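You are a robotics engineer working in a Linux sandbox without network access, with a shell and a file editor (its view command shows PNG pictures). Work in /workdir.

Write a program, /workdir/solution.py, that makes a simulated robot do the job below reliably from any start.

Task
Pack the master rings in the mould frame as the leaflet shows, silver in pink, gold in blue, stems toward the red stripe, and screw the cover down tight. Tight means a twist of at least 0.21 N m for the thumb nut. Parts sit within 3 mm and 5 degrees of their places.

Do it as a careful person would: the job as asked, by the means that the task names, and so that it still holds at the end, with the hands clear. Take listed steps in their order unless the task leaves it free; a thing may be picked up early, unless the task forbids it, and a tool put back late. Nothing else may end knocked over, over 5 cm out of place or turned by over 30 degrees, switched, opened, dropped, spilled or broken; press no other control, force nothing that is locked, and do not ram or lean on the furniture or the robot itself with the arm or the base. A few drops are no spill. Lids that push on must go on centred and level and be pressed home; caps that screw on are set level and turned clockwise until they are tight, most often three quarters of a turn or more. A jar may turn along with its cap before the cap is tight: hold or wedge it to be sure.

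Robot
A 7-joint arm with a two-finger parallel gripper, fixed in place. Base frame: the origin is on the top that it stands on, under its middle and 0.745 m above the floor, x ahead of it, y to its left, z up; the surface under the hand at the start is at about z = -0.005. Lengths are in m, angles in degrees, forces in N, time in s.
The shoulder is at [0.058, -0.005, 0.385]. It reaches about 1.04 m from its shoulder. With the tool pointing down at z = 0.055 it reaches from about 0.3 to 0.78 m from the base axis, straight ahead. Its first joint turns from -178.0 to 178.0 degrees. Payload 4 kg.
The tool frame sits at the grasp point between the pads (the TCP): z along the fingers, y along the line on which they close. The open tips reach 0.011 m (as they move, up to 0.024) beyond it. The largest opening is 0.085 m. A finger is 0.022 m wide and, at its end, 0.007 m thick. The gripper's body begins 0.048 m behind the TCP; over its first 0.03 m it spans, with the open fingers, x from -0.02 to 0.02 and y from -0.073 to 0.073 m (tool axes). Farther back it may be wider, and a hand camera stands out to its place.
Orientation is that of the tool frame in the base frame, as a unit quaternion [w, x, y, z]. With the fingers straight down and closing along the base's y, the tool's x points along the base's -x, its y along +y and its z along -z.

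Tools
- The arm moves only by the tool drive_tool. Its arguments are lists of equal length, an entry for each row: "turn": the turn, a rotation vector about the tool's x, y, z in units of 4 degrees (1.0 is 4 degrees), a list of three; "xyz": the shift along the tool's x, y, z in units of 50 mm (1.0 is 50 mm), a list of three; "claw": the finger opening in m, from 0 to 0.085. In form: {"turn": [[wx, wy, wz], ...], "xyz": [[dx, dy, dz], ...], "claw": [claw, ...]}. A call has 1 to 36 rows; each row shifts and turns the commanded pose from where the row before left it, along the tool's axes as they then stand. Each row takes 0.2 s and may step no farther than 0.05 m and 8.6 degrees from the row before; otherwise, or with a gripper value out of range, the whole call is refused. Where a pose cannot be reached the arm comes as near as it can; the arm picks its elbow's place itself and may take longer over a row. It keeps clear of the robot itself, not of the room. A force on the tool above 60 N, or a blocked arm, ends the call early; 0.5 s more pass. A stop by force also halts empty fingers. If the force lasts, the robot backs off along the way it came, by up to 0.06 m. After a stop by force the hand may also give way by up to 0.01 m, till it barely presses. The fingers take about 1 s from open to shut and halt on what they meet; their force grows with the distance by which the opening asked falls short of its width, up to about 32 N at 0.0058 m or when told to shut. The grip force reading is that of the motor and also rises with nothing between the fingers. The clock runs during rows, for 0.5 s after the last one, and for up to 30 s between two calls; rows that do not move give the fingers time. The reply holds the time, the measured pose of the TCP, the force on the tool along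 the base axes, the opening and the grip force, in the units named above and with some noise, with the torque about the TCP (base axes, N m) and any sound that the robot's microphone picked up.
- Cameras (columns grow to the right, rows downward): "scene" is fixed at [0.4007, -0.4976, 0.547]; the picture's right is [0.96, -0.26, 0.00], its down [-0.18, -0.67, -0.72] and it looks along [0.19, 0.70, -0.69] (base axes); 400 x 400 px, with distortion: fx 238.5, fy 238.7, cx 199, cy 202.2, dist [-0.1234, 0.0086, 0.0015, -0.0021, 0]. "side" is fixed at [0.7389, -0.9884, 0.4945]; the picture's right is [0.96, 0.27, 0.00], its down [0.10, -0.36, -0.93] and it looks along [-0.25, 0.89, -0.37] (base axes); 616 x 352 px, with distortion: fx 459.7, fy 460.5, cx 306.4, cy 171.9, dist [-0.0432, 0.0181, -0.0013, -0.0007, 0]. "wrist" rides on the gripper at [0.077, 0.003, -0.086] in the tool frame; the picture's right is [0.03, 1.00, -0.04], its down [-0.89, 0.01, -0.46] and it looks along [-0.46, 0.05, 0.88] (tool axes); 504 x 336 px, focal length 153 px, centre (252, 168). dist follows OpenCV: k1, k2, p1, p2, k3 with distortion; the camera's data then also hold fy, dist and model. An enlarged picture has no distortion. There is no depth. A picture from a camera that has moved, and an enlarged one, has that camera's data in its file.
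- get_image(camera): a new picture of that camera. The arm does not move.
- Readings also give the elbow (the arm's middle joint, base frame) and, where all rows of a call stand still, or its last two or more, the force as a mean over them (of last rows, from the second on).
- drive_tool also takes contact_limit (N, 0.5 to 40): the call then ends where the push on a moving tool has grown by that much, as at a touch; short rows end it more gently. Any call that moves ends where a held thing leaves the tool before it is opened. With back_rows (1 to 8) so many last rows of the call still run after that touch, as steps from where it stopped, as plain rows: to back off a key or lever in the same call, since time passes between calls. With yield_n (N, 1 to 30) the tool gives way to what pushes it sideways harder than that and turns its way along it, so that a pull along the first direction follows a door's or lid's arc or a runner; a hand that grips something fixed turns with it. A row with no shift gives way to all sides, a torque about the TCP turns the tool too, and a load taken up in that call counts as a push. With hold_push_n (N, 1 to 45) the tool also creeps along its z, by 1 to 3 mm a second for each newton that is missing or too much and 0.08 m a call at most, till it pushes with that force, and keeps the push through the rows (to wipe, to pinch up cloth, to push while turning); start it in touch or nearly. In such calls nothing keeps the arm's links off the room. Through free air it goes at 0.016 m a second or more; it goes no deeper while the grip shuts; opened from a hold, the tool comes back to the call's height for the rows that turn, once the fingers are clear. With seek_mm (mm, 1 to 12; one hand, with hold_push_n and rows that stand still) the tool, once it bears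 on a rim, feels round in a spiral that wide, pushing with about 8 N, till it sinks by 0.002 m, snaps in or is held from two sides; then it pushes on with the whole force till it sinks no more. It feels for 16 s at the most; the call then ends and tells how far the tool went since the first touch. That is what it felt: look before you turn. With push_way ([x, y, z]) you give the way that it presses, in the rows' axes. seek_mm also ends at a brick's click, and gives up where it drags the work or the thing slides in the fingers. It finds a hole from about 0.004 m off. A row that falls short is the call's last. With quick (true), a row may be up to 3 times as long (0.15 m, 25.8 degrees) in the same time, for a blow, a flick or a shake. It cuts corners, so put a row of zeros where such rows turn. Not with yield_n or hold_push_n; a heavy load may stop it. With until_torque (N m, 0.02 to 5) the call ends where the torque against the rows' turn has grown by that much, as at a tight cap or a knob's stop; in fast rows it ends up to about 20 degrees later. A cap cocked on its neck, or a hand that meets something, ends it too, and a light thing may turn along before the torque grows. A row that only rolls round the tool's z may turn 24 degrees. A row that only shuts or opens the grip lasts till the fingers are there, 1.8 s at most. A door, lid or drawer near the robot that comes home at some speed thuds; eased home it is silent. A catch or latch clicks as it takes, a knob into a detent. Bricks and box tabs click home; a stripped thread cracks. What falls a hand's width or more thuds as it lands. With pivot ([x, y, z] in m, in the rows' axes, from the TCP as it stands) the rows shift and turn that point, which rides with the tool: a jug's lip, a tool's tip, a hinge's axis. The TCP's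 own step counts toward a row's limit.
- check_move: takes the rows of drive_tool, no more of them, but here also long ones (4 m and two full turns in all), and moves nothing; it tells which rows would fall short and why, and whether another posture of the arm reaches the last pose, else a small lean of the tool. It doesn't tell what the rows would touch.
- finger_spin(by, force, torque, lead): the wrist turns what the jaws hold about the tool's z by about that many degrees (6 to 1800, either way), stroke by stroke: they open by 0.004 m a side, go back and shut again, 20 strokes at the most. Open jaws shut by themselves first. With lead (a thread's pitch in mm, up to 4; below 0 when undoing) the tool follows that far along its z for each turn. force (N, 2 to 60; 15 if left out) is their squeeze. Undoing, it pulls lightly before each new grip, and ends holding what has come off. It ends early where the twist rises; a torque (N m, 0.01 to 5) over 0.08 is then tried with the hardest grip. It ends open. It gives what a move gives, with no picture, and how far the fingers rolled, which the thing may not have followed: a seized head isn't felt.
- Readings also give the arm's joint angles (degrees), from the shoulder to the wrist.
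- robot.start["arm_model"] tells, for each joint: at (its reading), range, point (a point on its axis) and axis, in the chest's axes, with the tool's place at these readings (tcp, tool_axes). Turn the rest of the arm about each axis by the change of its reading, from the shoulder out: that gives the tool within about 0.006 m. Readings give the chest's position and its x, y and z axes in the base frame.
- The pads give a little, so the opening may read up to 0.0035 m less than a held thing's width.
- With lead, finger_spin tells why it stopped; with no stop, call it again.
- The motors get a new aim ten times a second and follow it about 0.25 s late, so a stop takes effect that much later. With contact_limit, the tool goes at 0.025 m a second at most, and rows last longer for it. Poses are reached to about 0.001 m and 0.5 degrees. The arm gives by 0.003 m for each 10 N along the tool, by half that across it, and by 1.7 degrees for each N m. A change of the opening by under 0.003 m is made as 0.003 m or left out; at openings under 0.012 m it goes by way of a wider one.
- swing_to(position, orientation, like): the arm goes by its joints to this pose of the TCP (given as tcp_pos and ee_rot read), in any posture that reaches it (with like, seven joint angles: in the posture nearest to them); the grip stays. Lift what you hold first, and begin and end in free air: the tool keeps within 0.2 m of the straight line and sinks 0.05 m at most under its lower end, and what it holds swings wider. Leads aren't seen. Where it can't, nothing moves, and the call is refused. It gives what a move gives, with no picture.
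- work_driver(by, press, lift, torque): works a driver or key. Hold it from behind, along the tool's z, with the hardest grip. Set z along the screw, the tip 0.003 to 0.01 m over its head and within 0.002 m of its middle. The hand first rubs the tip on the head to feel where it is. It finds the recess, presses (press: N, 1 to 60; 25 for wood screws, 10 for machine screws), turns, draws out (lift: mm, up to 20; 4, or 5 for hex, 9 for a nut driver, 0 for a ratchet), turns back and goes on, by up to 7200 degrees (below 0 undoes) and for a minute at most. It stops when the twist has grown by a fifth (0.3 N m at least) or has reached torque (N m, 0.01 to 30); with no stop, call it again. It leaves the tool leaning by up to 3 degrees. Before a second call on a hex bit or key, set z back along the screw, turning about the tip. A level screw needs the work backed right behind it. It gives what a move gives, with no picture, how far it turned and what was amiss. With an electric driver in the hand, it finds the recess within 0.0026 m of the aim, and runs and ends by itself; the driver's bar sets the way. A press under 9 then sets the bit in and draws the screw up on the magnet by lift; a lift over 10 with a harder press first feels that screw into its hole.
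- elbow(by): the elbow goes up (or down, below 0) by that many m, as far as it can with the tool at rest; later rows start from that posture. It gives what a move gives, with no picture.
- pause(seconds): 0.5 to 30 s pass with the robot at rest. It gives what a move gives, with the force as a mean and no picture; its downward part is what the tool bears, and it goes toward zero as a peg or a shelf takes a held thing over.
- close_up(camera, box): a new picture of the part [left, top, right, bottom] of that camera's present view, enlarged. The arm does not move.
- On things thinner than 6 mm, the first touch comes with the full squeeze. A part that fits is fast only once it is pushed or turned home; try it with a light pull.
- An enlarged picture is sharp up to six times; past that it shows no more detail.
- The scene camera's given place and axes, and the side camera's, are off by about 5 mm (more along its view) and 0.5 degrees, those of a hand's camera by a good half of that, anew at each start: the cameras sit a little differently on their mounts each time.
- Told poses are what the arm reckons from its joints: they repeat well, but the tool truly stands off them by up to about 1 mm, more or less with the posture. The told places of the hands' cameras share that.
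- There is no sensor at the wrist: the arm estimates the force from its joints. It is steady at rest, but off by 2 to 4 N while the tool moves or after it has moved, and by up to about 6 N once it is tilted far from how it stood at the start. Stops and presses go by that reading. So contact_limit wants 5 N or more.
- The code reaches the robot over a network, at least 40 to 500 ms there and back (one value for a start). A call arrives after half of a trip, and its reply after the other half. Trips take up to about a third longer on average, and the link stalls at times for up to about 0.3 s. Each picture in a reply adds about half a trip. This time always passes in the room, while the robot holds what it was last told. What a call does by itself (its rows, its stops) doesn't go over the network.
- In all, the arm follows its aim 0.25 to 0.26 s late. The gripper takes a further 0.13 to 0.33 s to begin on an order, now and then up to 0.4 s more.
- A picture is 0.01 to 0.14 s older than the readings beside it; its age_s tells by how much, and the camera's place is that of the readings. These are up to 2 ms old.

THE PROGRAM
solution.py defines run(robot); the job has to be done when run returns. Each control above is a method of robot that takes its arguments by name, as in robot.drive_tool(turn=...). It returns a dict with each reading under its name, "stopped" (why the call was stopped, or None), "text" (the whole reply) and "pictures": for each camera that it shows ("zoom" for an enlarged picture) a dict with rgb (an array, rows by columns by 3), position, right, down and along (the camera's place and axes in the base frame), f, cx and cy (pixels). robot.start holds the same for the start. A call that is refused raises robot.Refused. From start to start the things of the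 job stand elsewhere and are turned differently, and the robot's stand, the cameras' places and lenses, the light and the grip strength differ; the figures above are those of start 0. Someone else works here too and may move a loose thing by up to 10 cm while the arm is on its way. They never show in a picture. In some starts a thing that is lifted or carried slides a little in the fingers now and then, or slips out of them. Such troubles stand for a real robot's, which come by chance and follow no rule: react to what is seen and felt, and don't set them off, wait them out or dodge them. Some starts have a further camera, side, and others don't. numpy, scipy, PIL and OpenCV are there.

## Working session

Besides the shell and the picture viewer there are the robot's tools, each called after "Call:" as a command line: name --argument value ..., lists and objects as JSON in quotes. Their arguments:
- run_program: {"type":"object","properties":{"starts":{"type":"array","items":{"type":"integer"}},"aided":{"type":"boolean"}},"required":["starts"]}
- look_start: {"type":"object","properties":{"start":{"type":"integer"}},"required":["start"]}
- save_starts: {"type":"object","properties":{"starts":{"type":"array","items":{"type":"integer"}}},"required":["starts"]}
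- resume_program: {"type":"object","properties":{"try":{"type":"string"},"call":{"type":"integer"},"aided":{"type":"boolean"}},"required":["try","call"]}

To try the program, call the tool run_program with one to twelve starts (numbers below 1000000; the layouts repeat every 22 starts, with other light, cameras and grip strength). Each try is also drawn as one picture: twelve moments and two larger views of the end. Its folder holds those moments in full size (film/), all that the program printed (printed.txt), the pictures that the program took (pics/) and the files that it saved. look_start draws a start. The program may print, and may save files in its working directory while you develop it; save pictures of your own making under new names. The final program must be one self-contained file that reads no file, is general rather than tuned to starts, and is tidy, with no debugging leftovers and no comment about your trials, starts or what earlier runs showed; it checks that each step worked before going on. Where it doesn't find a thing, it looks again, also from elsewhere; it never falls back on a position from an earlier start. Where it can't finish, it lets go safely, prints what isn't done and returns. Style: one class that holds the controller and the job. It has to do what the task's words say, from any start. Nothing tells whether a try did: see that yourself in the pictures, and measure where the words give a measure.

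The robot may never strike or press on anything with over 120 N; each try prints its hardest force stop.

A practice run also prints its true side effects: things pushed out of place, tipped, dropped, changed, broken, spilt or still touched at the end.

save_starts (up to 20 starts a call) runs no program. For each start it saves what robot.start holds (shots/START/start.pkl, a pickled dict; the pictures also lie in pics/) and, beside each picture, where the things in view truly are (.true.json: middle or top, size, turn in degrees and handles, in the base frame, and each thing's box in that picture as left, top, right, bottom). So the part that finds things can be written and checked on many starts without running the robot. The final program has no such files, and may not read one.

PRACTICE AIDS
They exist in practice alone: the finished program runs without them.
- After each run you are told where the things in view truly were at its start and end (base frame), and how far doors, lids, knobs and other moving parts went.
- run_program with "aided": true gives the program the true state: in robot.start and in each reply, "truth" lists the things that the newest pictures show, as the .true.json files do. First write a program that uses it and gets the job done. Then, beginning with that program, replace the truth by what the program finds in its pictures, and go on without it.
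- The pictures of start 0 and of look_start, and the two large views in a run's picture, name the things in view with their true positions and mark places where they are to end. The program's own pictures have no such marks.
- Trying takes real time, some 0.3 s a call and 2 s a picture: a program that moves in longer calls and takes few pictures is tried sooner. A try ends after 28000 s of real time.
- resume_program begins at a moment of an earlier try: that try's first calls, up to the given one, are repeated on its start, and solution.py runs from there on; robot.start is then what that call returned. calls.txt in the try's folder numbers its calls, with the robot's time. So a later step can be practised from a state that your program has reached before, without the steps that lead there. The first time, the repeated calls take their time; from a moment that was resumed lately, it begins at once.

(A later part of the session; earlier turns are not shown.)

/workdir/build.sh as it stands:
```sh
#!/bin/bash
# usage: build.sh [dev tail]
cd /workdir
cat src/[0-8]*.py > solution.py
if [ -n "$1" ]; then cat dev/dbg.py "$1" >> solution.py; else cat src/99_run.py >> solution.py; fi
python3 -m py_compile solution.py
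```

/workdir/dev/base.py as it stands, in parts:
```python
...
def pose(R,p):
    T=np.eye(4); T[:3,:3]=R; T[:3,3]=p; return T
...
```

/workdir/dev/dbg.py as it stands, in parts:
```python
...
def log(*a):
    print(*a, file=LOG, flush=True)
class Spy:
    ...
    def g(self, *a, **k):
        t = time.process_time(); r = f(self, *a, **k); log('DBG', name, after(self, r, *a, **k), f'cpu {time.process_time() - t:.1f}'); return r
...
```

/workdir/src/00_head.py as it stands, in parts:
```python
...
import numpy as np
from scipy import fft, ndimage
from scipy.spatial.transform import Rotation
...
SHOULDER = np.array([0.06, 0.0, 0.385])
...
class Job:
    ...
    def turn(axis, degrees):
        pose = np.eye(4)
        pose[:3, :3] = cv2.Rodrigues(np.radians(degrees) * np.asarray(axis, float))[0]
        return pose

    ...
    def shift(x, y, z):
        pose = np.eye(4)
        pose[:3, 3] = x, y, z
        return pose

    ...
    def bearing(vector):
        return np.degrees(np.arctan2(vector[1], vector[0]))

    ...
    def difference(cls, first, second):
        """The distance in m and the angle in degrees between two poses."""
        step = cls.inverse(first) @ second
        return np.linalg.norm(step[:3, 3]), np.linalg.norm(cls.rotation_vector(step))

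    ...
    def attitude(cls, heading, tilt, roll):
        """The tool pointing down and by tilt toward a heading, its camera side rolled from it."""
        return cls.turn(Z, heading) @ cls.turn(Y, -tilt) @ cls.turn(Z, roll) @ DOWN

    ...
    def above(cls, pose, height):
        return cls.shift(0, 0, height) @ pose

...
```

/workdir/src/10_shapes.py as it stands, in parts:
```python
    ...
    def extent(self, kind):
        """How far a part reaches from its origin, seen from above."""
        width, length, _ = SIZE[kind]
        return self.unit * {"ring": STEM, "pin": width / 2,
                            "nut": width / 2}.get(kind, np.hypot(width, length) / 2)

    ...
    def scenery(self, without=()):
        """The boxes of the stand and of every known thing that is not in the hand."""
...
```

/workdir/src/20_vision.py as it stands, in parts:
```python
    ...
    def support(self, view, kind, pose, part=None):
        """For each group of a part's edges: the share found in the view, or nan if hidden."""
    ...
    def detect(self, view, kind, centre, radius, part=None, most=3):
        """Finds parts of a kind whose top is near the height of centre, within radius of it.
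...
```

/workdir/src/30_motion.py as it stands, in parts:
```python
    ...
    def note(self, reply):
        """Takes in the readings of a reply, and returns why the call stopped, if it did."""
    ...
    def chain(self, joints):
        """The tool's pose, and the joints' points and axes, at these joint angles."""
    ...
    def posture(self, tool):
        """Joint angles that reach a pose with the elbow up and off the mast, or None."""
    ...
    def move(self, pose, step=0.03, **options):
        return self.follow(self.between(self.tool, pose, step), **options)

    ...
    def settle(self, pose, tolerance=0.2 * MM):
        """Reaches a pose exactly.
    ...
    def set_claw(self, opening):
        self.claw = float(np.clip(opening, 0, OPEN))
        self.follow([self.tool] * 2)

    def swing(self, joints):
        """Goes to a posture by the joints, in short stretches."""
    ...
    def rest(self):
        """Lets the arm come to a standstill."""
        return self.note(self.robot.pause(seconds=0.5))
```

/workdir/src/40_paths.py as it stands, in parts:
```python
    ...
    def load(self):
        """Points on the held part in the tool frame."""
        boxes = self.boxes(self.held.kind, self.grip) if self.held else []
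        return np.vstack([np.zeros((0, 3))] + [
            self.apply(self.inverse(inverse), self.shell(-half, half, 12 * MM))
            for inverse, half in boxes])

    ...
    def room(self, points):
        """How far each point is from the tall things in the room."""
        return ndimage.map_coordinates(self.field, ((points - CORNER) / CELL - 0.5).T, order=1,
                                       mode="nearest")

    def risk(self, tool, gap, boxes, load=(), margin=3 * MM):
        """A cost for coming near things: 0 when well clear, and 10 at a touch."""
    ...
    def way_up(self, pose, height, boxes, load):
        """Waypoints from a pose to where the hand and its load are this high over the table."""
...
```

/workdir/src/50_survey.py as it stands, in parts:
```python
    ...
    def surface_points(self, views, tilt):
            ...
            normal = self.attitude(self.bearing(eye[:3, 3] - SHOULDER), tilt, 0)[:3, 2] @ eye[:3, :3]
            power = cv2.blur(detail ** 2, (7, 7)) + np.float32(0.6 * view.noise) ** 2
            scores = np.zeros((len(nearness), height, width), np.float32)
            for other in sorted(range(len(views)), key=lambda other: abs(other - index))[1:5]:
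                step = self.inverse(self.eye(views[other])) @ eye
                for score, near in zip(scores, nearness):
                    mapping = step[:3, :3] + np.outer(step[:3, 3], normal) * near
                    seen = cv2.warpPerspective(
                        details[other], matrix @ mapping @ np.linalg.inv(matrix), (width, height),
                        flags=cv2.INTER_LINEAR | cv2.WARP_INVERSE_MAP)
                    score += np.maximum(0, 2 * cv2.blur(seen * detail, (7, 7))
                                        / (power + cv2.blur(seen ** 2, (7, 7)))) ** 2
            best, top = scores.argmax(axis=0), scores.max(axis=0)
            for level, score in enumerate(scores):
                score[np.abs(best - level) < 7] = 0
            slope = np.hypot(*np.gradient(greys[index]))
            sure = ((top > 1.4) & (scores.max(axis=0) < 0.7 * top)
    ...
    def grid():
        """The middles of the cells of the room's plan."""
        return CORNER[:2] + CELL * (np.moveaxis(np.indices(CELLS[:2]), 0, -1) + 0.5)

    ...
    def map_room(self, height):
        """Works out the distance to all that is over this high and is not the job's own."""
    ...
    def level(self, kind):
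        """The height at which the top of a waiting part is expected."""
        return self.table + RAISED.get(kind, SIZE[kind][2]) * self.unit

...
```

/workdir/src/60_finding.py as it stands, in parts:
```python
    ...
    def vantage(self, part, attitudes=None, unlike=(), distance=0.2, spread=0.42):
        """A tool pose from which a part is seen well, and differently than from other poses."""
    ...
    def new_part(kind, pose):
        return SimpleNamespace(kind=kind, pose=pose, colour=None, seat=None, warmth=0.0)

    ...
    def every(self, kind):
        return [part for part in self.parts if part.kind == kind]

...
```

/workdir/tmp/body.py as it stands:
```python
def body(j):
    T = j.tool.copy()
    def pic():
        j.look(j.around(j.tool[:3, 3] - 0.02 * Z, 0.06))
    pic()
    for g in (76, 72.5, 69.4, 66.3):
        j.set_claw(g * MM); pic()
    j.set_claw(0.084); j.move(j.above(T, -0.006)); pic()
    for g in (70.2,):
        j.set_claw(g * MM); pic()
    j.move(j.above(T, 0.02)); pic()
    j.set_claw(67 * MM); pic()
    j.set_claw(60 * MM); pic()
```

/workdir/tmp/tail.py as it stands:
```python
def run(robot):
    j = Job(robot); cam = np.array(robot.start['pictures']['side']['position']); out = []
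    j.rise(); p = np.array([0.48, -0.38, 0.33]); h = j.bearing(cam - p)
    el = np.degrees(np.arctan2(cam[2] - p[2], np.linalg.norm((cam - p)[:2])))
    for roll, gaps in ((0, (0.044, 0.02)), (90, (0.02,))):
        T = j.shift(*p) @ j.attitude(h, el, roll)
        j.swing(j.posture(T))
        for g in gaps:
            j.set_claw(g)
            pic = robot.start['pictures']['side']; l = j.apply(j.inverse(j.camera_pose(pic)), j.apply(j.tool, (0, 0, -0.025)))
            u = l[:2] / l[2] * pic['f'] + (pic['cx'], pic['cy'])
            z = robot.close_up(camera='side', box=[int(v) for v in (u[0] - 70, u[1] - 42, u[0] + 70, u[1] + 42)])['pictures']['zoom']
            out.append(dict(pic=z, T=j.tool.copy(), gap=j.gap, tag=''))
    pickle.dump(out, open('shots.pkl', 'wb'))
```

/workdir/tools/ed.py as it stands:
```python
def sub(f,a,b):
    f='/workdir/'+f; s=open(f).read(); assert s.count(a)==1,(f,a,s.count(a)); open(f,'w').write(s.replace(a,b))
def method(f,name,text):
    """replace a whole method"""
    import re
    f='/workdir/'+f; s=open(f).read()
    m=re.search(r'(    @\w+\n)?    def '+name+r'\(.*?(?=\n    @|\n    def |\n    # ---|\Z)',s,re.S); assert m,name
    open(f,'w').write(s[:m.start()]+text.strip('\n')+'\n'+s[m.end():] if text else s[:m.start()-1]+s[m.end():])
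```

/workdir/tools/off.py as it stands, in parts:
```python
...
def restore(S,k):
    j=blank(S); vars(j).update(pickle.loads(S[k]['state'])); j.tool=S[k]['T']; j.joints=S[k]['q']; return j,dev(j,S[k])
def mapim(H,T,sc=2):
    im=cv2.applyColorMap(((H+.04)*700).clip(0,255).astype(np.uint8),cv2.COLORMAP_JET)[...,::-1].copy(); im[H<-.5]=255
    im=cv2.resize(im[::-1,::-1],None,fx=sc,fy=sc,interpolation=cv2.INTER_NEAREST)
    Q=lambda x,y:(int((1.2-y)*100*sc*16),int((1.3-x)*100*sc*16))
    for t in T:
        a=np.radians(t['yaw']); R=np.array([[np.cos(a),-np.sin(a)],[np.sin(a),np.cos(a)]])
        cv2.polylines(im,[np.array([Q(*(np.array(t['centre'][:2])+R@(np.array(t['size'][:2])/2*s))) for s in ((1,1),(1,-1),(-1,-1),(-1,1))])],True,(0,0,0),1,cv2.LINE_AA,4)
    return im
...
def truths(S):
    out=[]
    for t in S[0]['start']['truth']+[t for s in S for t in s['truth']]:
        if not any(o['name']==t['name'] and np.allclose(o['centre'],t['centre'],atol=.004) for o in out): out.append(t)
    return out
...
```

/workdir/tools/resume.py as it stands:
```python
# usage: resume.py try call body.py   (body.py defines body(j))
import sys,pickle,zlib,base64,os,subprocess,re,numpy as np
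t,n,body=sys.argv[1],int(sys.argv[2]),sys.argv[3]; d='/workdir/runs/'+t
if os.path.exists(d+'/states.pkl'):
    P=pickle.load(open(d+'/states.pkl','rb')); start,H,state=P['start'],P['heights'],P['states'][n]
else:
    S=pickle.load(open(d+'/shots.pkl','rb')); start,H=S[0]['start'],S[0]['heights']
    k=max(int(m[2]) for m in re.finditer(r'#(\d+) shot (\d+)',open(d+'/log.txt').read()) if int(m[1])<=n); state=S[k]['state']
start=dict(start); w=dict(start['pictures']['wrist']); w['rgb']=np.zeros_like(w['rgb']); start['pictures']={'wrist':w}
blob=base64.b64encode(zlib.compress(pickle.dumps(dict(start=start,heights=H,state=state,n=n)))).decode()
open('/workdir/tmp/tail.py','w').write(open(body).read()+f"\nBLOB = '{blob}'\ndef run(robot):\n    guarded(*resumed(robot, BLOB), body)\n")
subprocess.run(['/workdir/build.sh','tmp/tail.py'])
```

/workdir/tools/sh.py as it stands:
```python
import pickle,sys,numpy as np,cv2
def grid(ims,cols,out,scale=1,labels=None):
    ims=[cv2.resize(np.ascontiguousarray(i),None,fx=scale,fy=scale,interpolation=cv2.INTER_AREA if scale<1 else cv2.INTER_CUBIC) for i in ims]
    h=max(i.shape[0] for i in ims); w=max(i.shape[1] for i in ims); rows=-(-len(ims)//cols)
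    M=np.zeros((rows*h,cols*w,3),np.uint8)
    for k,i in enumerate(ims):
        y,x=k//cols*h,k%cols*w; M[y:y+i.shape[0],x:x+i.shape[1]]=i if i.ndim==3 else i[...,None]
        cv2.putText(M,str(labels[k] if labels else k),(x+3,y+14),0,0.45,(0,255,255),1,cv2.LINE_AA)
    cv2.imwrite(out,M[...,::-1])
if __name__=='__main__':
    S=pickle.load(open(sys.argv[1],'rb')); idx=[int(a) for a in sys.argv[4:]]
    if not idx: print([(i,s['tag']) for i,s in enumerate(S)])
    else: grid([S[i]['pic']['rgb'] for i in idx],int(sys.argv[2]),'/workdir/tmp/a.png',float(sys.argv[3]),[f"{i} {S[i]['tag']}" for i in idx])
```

View /workdir/tmp/a.png

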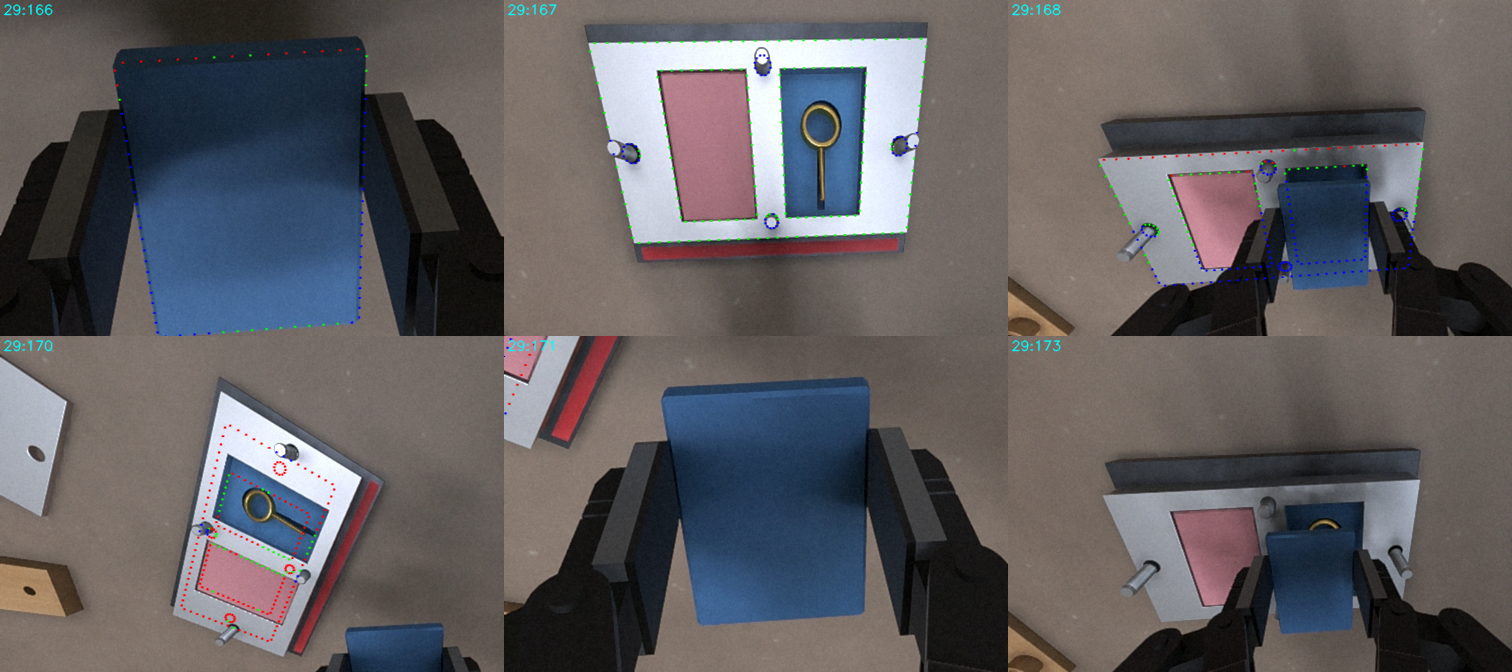

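```bash
cd /workdir && python3 - <<'EOF'
import sys,pickle,re,glob; sys.path.insert(0,'tools')
from ed import *
method('src/00_head.py','inverse','')
sub('src/00_head.py',"from scipy import fft","from numpy.linalg import inv, norm\nfrom scipy import fft")
for f in glob.glob('src/*.py'):
    s=open(f).read(); s=re.sub(r'(self|cls)\.inverse\(','inv(',s).replace('np.linalg.norm(','norm(').replace('np.linalg.inv(','inv('); open(f,'w').write(s)
for f in glob.glob('tools/*.py'):
    s=open(f).read(); open(f,'w').write(re.sub(r'\b(j|Job)\.inverse\(','inv(',s))
open('tmp/body.py','w').write('''def body(j):
    def roll(d, n=1, **k):
        j.note(j.robot.drive_tool(turn=[[0, 0, d / 4]] * n, xyz=[[0, 0, 0]] * n, claw=[j.claw] * n, **k))
    def go(xy, z):
        j.move(j.above(j.tool, 0.06))
        T = j.shift(*xy, z) @ j.attitude(j.bearing(np.r_[xy, 0] - SHOULDER), 0, 130)
        j.swing(j.posture(j.above(T, 0.05))); j.move(j.above(T, .015)); j.settle(j.above(T, .012)); j.move(T)
    j.set_claw(0.04)
    go(np.array([0.2937, -0.1906]), 0.059)
    for stroke in range(2):
        j.set_claw(0)
        for i in range(17):
            roll(15)
            if abs(j.reply['moment'][2]) > 0.55: break
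        j.rest(); j.set_claw(0.036)
        if i < 16: break
        roll(-15, 17)
    log('TRUTH', [t for t in j.robot.get_image(camera='wrist')['truth'] if 'nut' in t['name'] or 'base' in t['name']])
    go(np.array([0.3723, -0.068]), 0.0615)
    j.note(j.robot.finger_spin(by=1800, torque=0.3, lead=1.2)); log(j.reply['text'].splitlines()[-3:])
    j.set_claw(0)
    for i in range(8): roll(3)
    j.rest(); j.set_claw(0.036)
    log('TRUTH', [t for t in j.robot.get_image(camera='wrist')['truth'] if 'nut' in t['name'] or 'base' in t['name']])
    j.move(j.above(j.tool, 0.06))
''')
EOF
python3 tools/resume.py 019_start22 1110 tmp/body.py
```

```text
(no output)
```

Call:
resume_program --try "019_start22" --call 1110 --aided true

```text
start 22: the program ran to its end; ended at 1926 s after 75 calls; force stops 0; side effects: none; picture: runs/020_start22/film.png
truly, at the start (base frame, m): mould clamp base middle [0.333, -0.129, 0.021], turned 57.0 degrees; double mould frame middle [0.199, 0.033, 0.004], turned -42.0 degrees; cover plate middle [0.525, -0.29, 0.007], turned 144.0 degrees; guide pin middle [0.578, -0.128, 0.017], turned 161.0 degrees; rubber bed middle [0.401, 0.32, 0.0], turned 49.0 degrees; master ring middle [0.486, 0.031, 0.019], turned -97.0 degrees; rubber pad middle [0.367, 0.132, 0.01], turned -42.0 degrees; guide pin middle [0.591, -0.163, 0.017], turned 65.0 degrees; rubber bed middle [0.262, 0.193, 0.0], turned -40.0 degrees; master ring middle [0.486, 0.091, 0.019], turned -91.0 degrees; rubber pad middle [0.862, -0.219, 0.01], turned -15.0 degrees; thumb nut middle [0.531, -0.06, 0.002], turned 24.0 degrees; thumb nut middle [0.715, -0.237, 0.002], turned 33.0 degrees; ring rest middle [0.5, 0.06, 0.008], turned -91.0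 degrees; leaflet middle [0.648, 0.156, 0.13], turned -44.0 degrees; pin block middle [0.6, -0.185, 0.002], turned -69.0 degrees
truly, at the end (base frame, m): mould clamp base middle [0.332, -0.129, 0.021], turned 57.0 degrees; double mould frame middle [0.332, -0.129, 0.017], turned -123.0 degrees; cover plate middle [0.332, -0.129, 0.038], turned -123.0 degrees; guide pin middle [0.303, -0.11, 0.019], turned 27.0 degrees; rubber bed middle [0.316, -0.154, 0.013], turned 57.0 degrees; master ring middle [0.317, -0.155, 0.016], turned 57.0 degrees; rubber pad middle [0.316, -0.154, 0.022], turned -123.0 degrees; guide pin middle [0.362, -0.148, 0.019], turned 27.0 degrees; rubber bed middle [0.349, -0.103, 0.013], turned 57.0 degrees; master ring middle [0.351, -0.105, 0.016], turned 58.0 degrees; rubber pad middle [0.349, -0.103, 0.022], turned -123.0 degrees; thumb nut middle [0.372, -0.068, 0.037], turned 76.0 degrees; thumb nut middle [0.293, -0.191, 0.037], turned 63.0 degrees; ring rest middle [0.499, 0.06, 0.008], turned -91.0 degrees; wooden block middle [0.368, 0.131, 0.001], turned -42.0 degrees; pin block middle [0.6, -0.185, 0.002], turned -69.0 degrees
real 266 cpu 2
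```

```bash
cd /workdir && grep -vE "settle|swing|shot" runs/020_start22/log.txt | sed -E 's/ +/ /g; s/F \[[^]]*\]//' | cut -c1-420
```

```text
#1111 t1780.8 set_claw 2 [ 293.7 -190.7 60.6] q [-33 45 9 135 -81 7 101]  M [0.13, 0.12, 0.03] gap 40.3 0.1 
#1112 t1782.0 3 [ 294.2 -190.8 121. ] q [-16 36 32 135 -55 23 77]  M [0.05, -0.01, 0.09] gap 40.3 0.1 
#1115 t1787.8 2 [ 294.2 -190.4 73.8] q [-39 42 0 134 3 4 127]  M [-0.05, 0.0, -0.02] gap 40.3 0.1 
#1120 t1794.0 1 [ 293.4 -191.5 59. ] q [-39 45 0 134 4 0 126]  M [0.08, 0.14, 0.1] gap 40.3 0.1 
#1121 t1795.6 set_claw 2 [ 293.4 -191.4 59. ] q [-39 45 0 134 4 0 126]  M [0.0, -0.07, 0.21] gap 28.1 37.1 
#1122 t1796.3 1 [ 293.3 -191.1 58.9] q [-39 45 0 134 -3 0 118]  M [-0.1, 0.08, 0.05] gap 27.5 36.8 
#1123 t1797.1 1 [ 293.4 -190.9 59. ] q [-39 45 1 134 -9 1 110]  M [-0.11, 0.19, 0.44] gap 27.5 36.7 
#1124 t1797.9 1 [ 293.4 -190.9 58.9] q [-39 45 1 134 -16 1 102]  M [-0.06, 0.05, 0.17] gap 28.1 36.5 
#1125 t1798.7 1 [ 293.7 -190.5 59.1] q [-38 45 1 134 -23 1 94]  M [-0.15, 0.11, 0.47] gap 27.5 36.5 
#1126 t1799.4 1 [ 293.2 -190.7 59. ] q [-39 45 1 134 -30 1 85]  M [0.12, 0.16, 0.13] gap 28.1 36.5 
#1127 t1800.3 1 [ 293.9 -190.7 59.1] q [-39 45 1 134 -36 1 77]  M [0.08, 0.12, 0.37] gap 27.5 36.9 
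#1128 t1801.1 1 [ 293.2 -190.6 59. ] q [-38 45 2 134 -44 1 69]  M [0.04, -0.08, 0.17] gap 28.1 36.4 
#1129 t1801.8 1 [ 294. -190.8 58.9] q [-39 45 0 135 -50 0 61]  M [-0.02, 0.22, 0.4] gap 27.5 36.2 
#1130 t1803.3 1 [ 293.6 -190.6 59. ] q [-39 45 1 135 -57 0 52]  M [0.07, 0.19, 0.08] gap 28.1 37.0 
#1131 t1804.3 1 [ 294.1 -191.3 59.4] q [-38 45 2 134 -64 1 44]  M [-0.04, 0.02, 0.4] gap 27.5 36.7 
#1132 t1805.8 1 [ 294.1 -192. 59.8] q [-38 45 2 135 -71 1 36]  M [-0.09, 0.01, -0.06] gap 28.1 36.2 
#1133 t1806.6 1 [ 293.4 -190.1 59.7] q [-40 45 0 135 -78 0 28]  M [0.03, 0.09, 0.43] gap 27.5 36.7 
#1134 t1807.4 1 [ 293.6 -190.1 59.5] q [-34 45 7 135 -84 5 19]  M [0.01, -0.07, 0.14] gap 28.1 36.5 
#1135 t1809.1 1 [ 293.3 -190.6 59.6] q [-32 45 10 135 -88 7 9]  M [-0.07, 0.29, 0.36] gap 27.5 36.6 
#1136 t1809.9 1 [ 293.2 -190.5 59.8] q [-25 46 20 135 -89 14 -6]  M [0.06, 0.05, 0.21] gap 28.1 36.5 
#1137 t1810.8 1 [ 293.8 -190. 59.9] q [-22 47 24 135 -88 17 -21]  M [-0.05, 0.16, 0.51] gap 27.5 36.4 
#1138 t1811.6 1 [ 293.5 -190.2 59.8] q [-22 47 24 135 -88 17 -38]  M [-0.21, 0.05, 0.18] gap 28.1 36.6 
#1139 t1812.7 rest 0 {'seconds': 0.5} [ 293.5 -190.2 59.8] q [-22 47 24 135 -88 17 -38]  M [-0.21, 0.03, 0.14] gap 28.1 36.8 
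#1140 t1814.0 set_claw 2 [ 293.7 -191. 59.8] q [-22 47 24 135 -88 17 -38]  M [-0.25, -0.01, 0.0] gap 36.0 0.1 
#1141 t1818.7 17 [ 293.4 -191.7 59.6] q [-40 45 0 134 -16 0 147]  M [-0.25, -0.07, 0.04] gap 36.0 0.1 
#1142 t1820.0 set_claw 2 [ 293.3 -191.5 59.6] q [-40 45 0 134 -16 0 147]  M [-0.29, 0.02, 0.16] gap 27.5 37.0 
#1143 t1820.8 1 [ 293.2 -191.2 59.5] q [-39 45 1 134 -23 1 138]  M [-0.05, 0.05, 0.28] gap 28.1 36.8 
#1144 t1821.7 1 [ 293.1 -191.2 59.7] q [-39 45 1 134 -29 1 130]  M [-0.22, -0.17, 0.53] gap 27.5 37.0 
#1145 t1822.5 1 [ 293. -191. 59.5] q [-39 45 1 134 -36 1 121]  M [-0.14, 0.02, 0.15] gap 28.1 36.7 
#1146 t1823.3 1 [ 293.5 -190.6 59.2] q [-38 45 1 134 -42 1 113]  M [0.21, 0.21, 0.48] gap 27.5 36.6 
#1147 t1824.2 1 [ 293.8 -190.6 59.1] q [-39 45 1 134 -49 1 104]  M [-0.05, 0.08, 0.2] gap 28.1 36.7 
#1148 t1825.1 1 [ 292.7 -190.7 59.1] q [-39 45 0 135 -56 0 97]  M [0.17, 0.21, 0.29] gap 27.5 37.0 
#1149 t1825.9 1 [ 293.8 -190.8 59. ] q [-38 45 2 134 -62 2 88]  M [0.22, 0.0, 0.17] gap 28.1 36.7 
#1150 t1826.7 1 [ 294.2 -191. 58.9] q [-36 45 4 134 -69 3 79]  M [0.14, 0.01, 0.4] gap 27.5 37.1 
#1151 t1827.5 1 [ 294.7 -191.4 59. ] q [-36 45 4 134 -80 3 76]  M [0.21, -0.02, 0.14] gap 28.1 36.8 
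#1152 t1828.2 1 [ 294.5 -191.5 59.3] q [-32 45 9 135 -88 6 68]  M [-0.03, 0.07, 0.28] gap 27.5 36.9 
#1153 t1829.1 1 [ 294. -191.3 59.5] q [-26 46 18 135 -87 13 52]  M [0.09, -0.24, 0.11] gap 28.1 36.6 
#1154 t1829.9 1 [ 293.7 -191.8 59.7] q [-20 47 27 135 -88 20 38]  M [-0.05, 0.0, 0.29] gap 27.2 36.9 
#1155 t1830.7 1 [ 293.5 -191.3 59.8] q [-20 47 27 135 -88 20 23]  M [-0.1, 0.07, 0.24] gap 28.1 36.4 
#1156 t1831.6 1 [ 293.3 -191.2 59.7] q [-19 48 28 135 -88 20 8]  M [0.09, 0.05, 0.35] gap 27.2 36.6 
#1157 t1832.4 1 [ 293. -191.2 59.5] q [-19 48 28 135 -88 20 -7]  M [0.14, 0.12, 0.16] gap 28.1 37.0 
#1158 t1833.2 1 [ 293.1 -190.9 59.5] q [-19 48 28 135 -88 20 -22]  M [0.3, -0.12, 0.33] gap 27.2 36.8 
#1159 t1834.1 1 [ 293.6 -190.4 59.6] q [-19 48 28 136 -90 21 -35]  M [0.12, -0.15, 0.25] gap 28.1 37.2 
#1160 t1835.2 rest 0 {'seconds': 0.5} [ 293.6 -190.3 59.6] q [-19 48 28 136 -90 21 -35]  M [0.16, -0.13, 0.24] gap 28.1 36.6 
#1161 t1836.5 set_claw 2 [ 294. -191.3 59.8] q [-19 48 28 136 -90 21 -36]  M [0.15, -0.11, 0.01] gap 36.0 0.2 
#1162 t1842.0 17 [ 294. -190.9 59.8] q [-38 45 1 134 -46 1 176]  M [-0.06, -0.07, 0.01] gap 36.0 0.0 
TRUTH [{'name': 'mould clamp base', 'centre': [0.332, -0.129, 0.021], 'size': [0.177, 0.116, 0.052], 'yaw': 57.0, 'tilt': 0, 'foot_top_z': [-0.005, 0.047]}, {'name': 'thumb nut', 'centre': [0.372, -0.068, 0.04], 'size': [0.027, 0.027, 0.014], 'yaw': 166.0, 'tilt': 0, 'foot_top_z': [0.033, 0.047]}, {'name': 'thumb nut', 'centre': [0.293, -0.191, 0.037], 'size': [0.027, 0.027, 0.014], 'yaw': 63.0, 'tilt': 0, 'foot_top_
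#1164 t1843.1 2 [ 293.8 -191.3 120.1] q [-30 34 13 134 -30 14 160]  M [0.07, 0.06, 0.03] gap 36.0 0.1 
#1167 t1847.3 2 [372.8 -67.5 76.2] q [-11 42 1 131 -3 7 132]  M [-0.05, -0.02, 0.06] gap 36.0 0.1 
#1171 t1852.2 1 [372.1 -67.9 61. ] q [-12 45 0 131 -1 4 132]  M [0.03, 0.09, 0.07] gap 36.0 0.0 
#1172 t1914.2 0 {'by': 1800, 'torque': 0.3, 'lead': 1.2} [372.5 -67.6 59. ] q [ 2 46 20 131 -70 15 -17]  M [0.12, 0.07, 0.05] gap 42.5 0.1 the twist at the wrist rose to the torque asked for
['fingers rolled: 811.0', 'strokes: 6', 'stopped: the twist at the wrist rose to the torque asked for']
#1173 t1915.8 set_claw 2 [372.5 -67.6 59. ] q [ 2 46 20 131 -71 15 -17]  M [0.15, 0.23, -0.04] gap 27.2 36.3 
#1174 t1916.5 1 [372.6 -67.4 59. ] q [ 2 46 20 131 -71 15 -19]  M [0.09, -0.03, 0.35] gap 27.2 37.1 
#1175 t1917.3 1 [372.6 -67.4 59. ] q [ 2 46 20 131 -72 16 -21]  M [0.19, 0.16, 0.43] gap 27.5 36.6 
#1176 t1918.1 1 [372.6 -67.5 59. ] q [ 3 46 21 131 -73 16 -23]  M [-0.03, 0.04, 0.56] gap 27.5 37.2 
#1177 t1918.9 1 [372.7 -67.3 59. ] q [ 3 47 22 131 -74 16 -26]  M [-0.05, -0.07, 0.38] gap 28.1 36.9 
#1178 t1919.7 1 [372.8 -67.1 59. ] q [ 4 47 23 131 -74 17 -29]  M [-0.03, -0.04, 0.41] gap 28.1 36.9 
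#1179 t1920.5 1 [372.7 -67.4 59. ] q [ 4 47 23 131 -74 17 -31]  M [0.0, -0.09, 0.36] gap 28.1 36.9 
#1180 t1921.3 1 [372.8 -67.4 59. ] q [ 5 47 24 131 -74 18 -34]  M [0.17, -0.16, 0.26] gap 28.1 37.1 
#1181 t1922.0 1 [373. -67.2 59. ] q [ 5 47 25 131 -75 19 -37]  M [0.08, -0.14, 0.19] gap 28.1 37.0 
#1182 t1923.1 rest 0 {'seconds': 0.5} [373. -67.2 59. ] q [ 5 47 24 131 -75 19 -37]  M [0.03, -0.18, 0.15] gap 28.1 35.9 
#1183 t1924.5 set_claw 2 [373. -67.2 59. ] q [ 5 47 24 131 -75 19 -37]  M [0.07, -0.02, 0.09] gap 36.0 0.1 
TRUTH [{'name': 'mould clamp base', 'centre': [0.332, -0.129, 0.021], 'size': [0.177, 0.116, 0.052], 'yaw': 57.0, 'tilt': 0, 'foot_top_z': [-0.005, 0.047]}, {'name': 'thumb nut', 'centre': [0.372, -0.068, 0.037], 'size': [0.027, 0.027, 0.014], 'yaw': 76.0, 'tilt': 0, 'foot_top_z': [0.03, 0.044]}, {'name': 'thumb nut', 'centre': [0.293, -0.191, 0.037], 'size': [0.027, 0.027, 0.014], 'yaw': 63.0, 'tilt': 0, 'foot_top_z
#1185 t1925.8 3 [372.5 -67.9 119.7] q [ 15 39 39 131 -56 29 -54]  M [0.19, -0.01, -0.06] gap 36.0 0.1 
```

```bash
cd /workdir && cat > tmp/b.py <<'EOF'
import sys; sys.path.insert(0,'tools')
from off import *
ims=[]
S=pickle.load(open('runs/019_start22/shots.pkl','rb'))
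for k in (90,91,92,93):
    j,v=restore(S,k); b=j.every('block')[0]; c=np.r_[b.pose[:2,3],j.level('pin')]; p=j.new_part('pin',j.shift(*c))
    print(k,len(j.every('pin')),[(round(s,2),(q[:2,3]*1e3).round(),j.support(v,'pin',q,p)) for s,q in j.detect(v,'pin',c,j.extent('block'),p,5)][:3])
j,v=restore(S,len(S)-1); j.heights=S[0]['heights']; j.map_room(.03); ims.append(mapim(np.where(j.field[...,0]==0,(j.field==0).sum(2)*.01-.04,-1),truths(S[:60]),4)[100:620,150:800])
S=pickle.load(open('runs/015_start23/shots.pkl','rb')); j,v=restore(S,86); j.heights=S[0]['heights']; j.map_room(.08)
ims.append(mapim(np.where(j.field[...,0]==0,(j.field==0).sum(2)*.01-.04,-1),truths(S[:60]),4)[100:620,150:800])
p=j.new_part('ring',j.shift(.458,.0397,.019)@j.turn(Z,-70.7)); g=j.vantage(p,None,[S[k]['T'] for k in (84,85,86)])
B=j.scenery(); L=j.load(); print(g[:3,3],j.posture(g),j.risk(g,j.gap,B),j.risk(j.tool,j.gap,B),j.joints)
for h in (.075,.155,.3):
    a,b=(j.way_up(q,h,B,L) for q in (j.tool,g)); print(h,a and a[1][:3,3],b and b[1][:3,3])
    arms=[j.chain(q) for q in np.linspace(j.posture(a[1]),j.posture(b[1]),20)]
    print(max(j.risk(t[0],j.gap,B) for t in arms), j.room(np.vstack([np.linspace(*points[[3, 5]], 12) for _, points, _ in arms])).min())
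grid(ims,2,'tmp/a.png')
EOF
python3 tmp/b.py | sed 's/np.float64//g; s/array//g'
```

```text
90 1 [((1.0), ([ 578., -129.]), ([ 1., nan])), ((0.44), ([ 592., -164.]), ([1.  , 0.25])), ((0.4), ([ 595., -170.]), ([0.6  , 0.333]))]
91 1 [((1.0), ([ 578., -128.]), ([ 1., nan])), ((0.41), ([ 591., -163.]), ([1.   , 0.208])), ((0.28), ([ 602., -161.]), ([0.5  , 0.208]))]
92 1 [((1.0), ([ 578., -128.]), ([ 1., nan])), ((0.5), ([ 592., -163.]), ([1.   , 0.333])), ((0.27), ([ 594., -168.]), ([0.45 , 0.208]))]
93 1 [((1.0), ([ 579., -128.]), ([ 1., nan])), ((0.5), ([ 592., -163.]), ([1.   , 0.333])), ((0.24), ([ 603., -161.]), ([0.45 , 0.167]))]
[0.37  0.058 0.112] [ 10.18   35.509  -0.035 131.388   0.059  13.101  40.43 ] 0.0 0.0 [-14.6  40.5  -2.9 113.2   4.1  26.4  59.2]
0.075 [ 0.462 -0.088  0.114] [0.37  0.058 0.112]
0.0 0.3341767596826859
0.155 [ 0.462 -0.088  0.159] [0.37  0.058 0.159]
0.0 0.36153992106237093
0.3 [ 0.462 -0.088  0.304] [0.37  0.058 0.304]
0.0 0.39232496968812414
```

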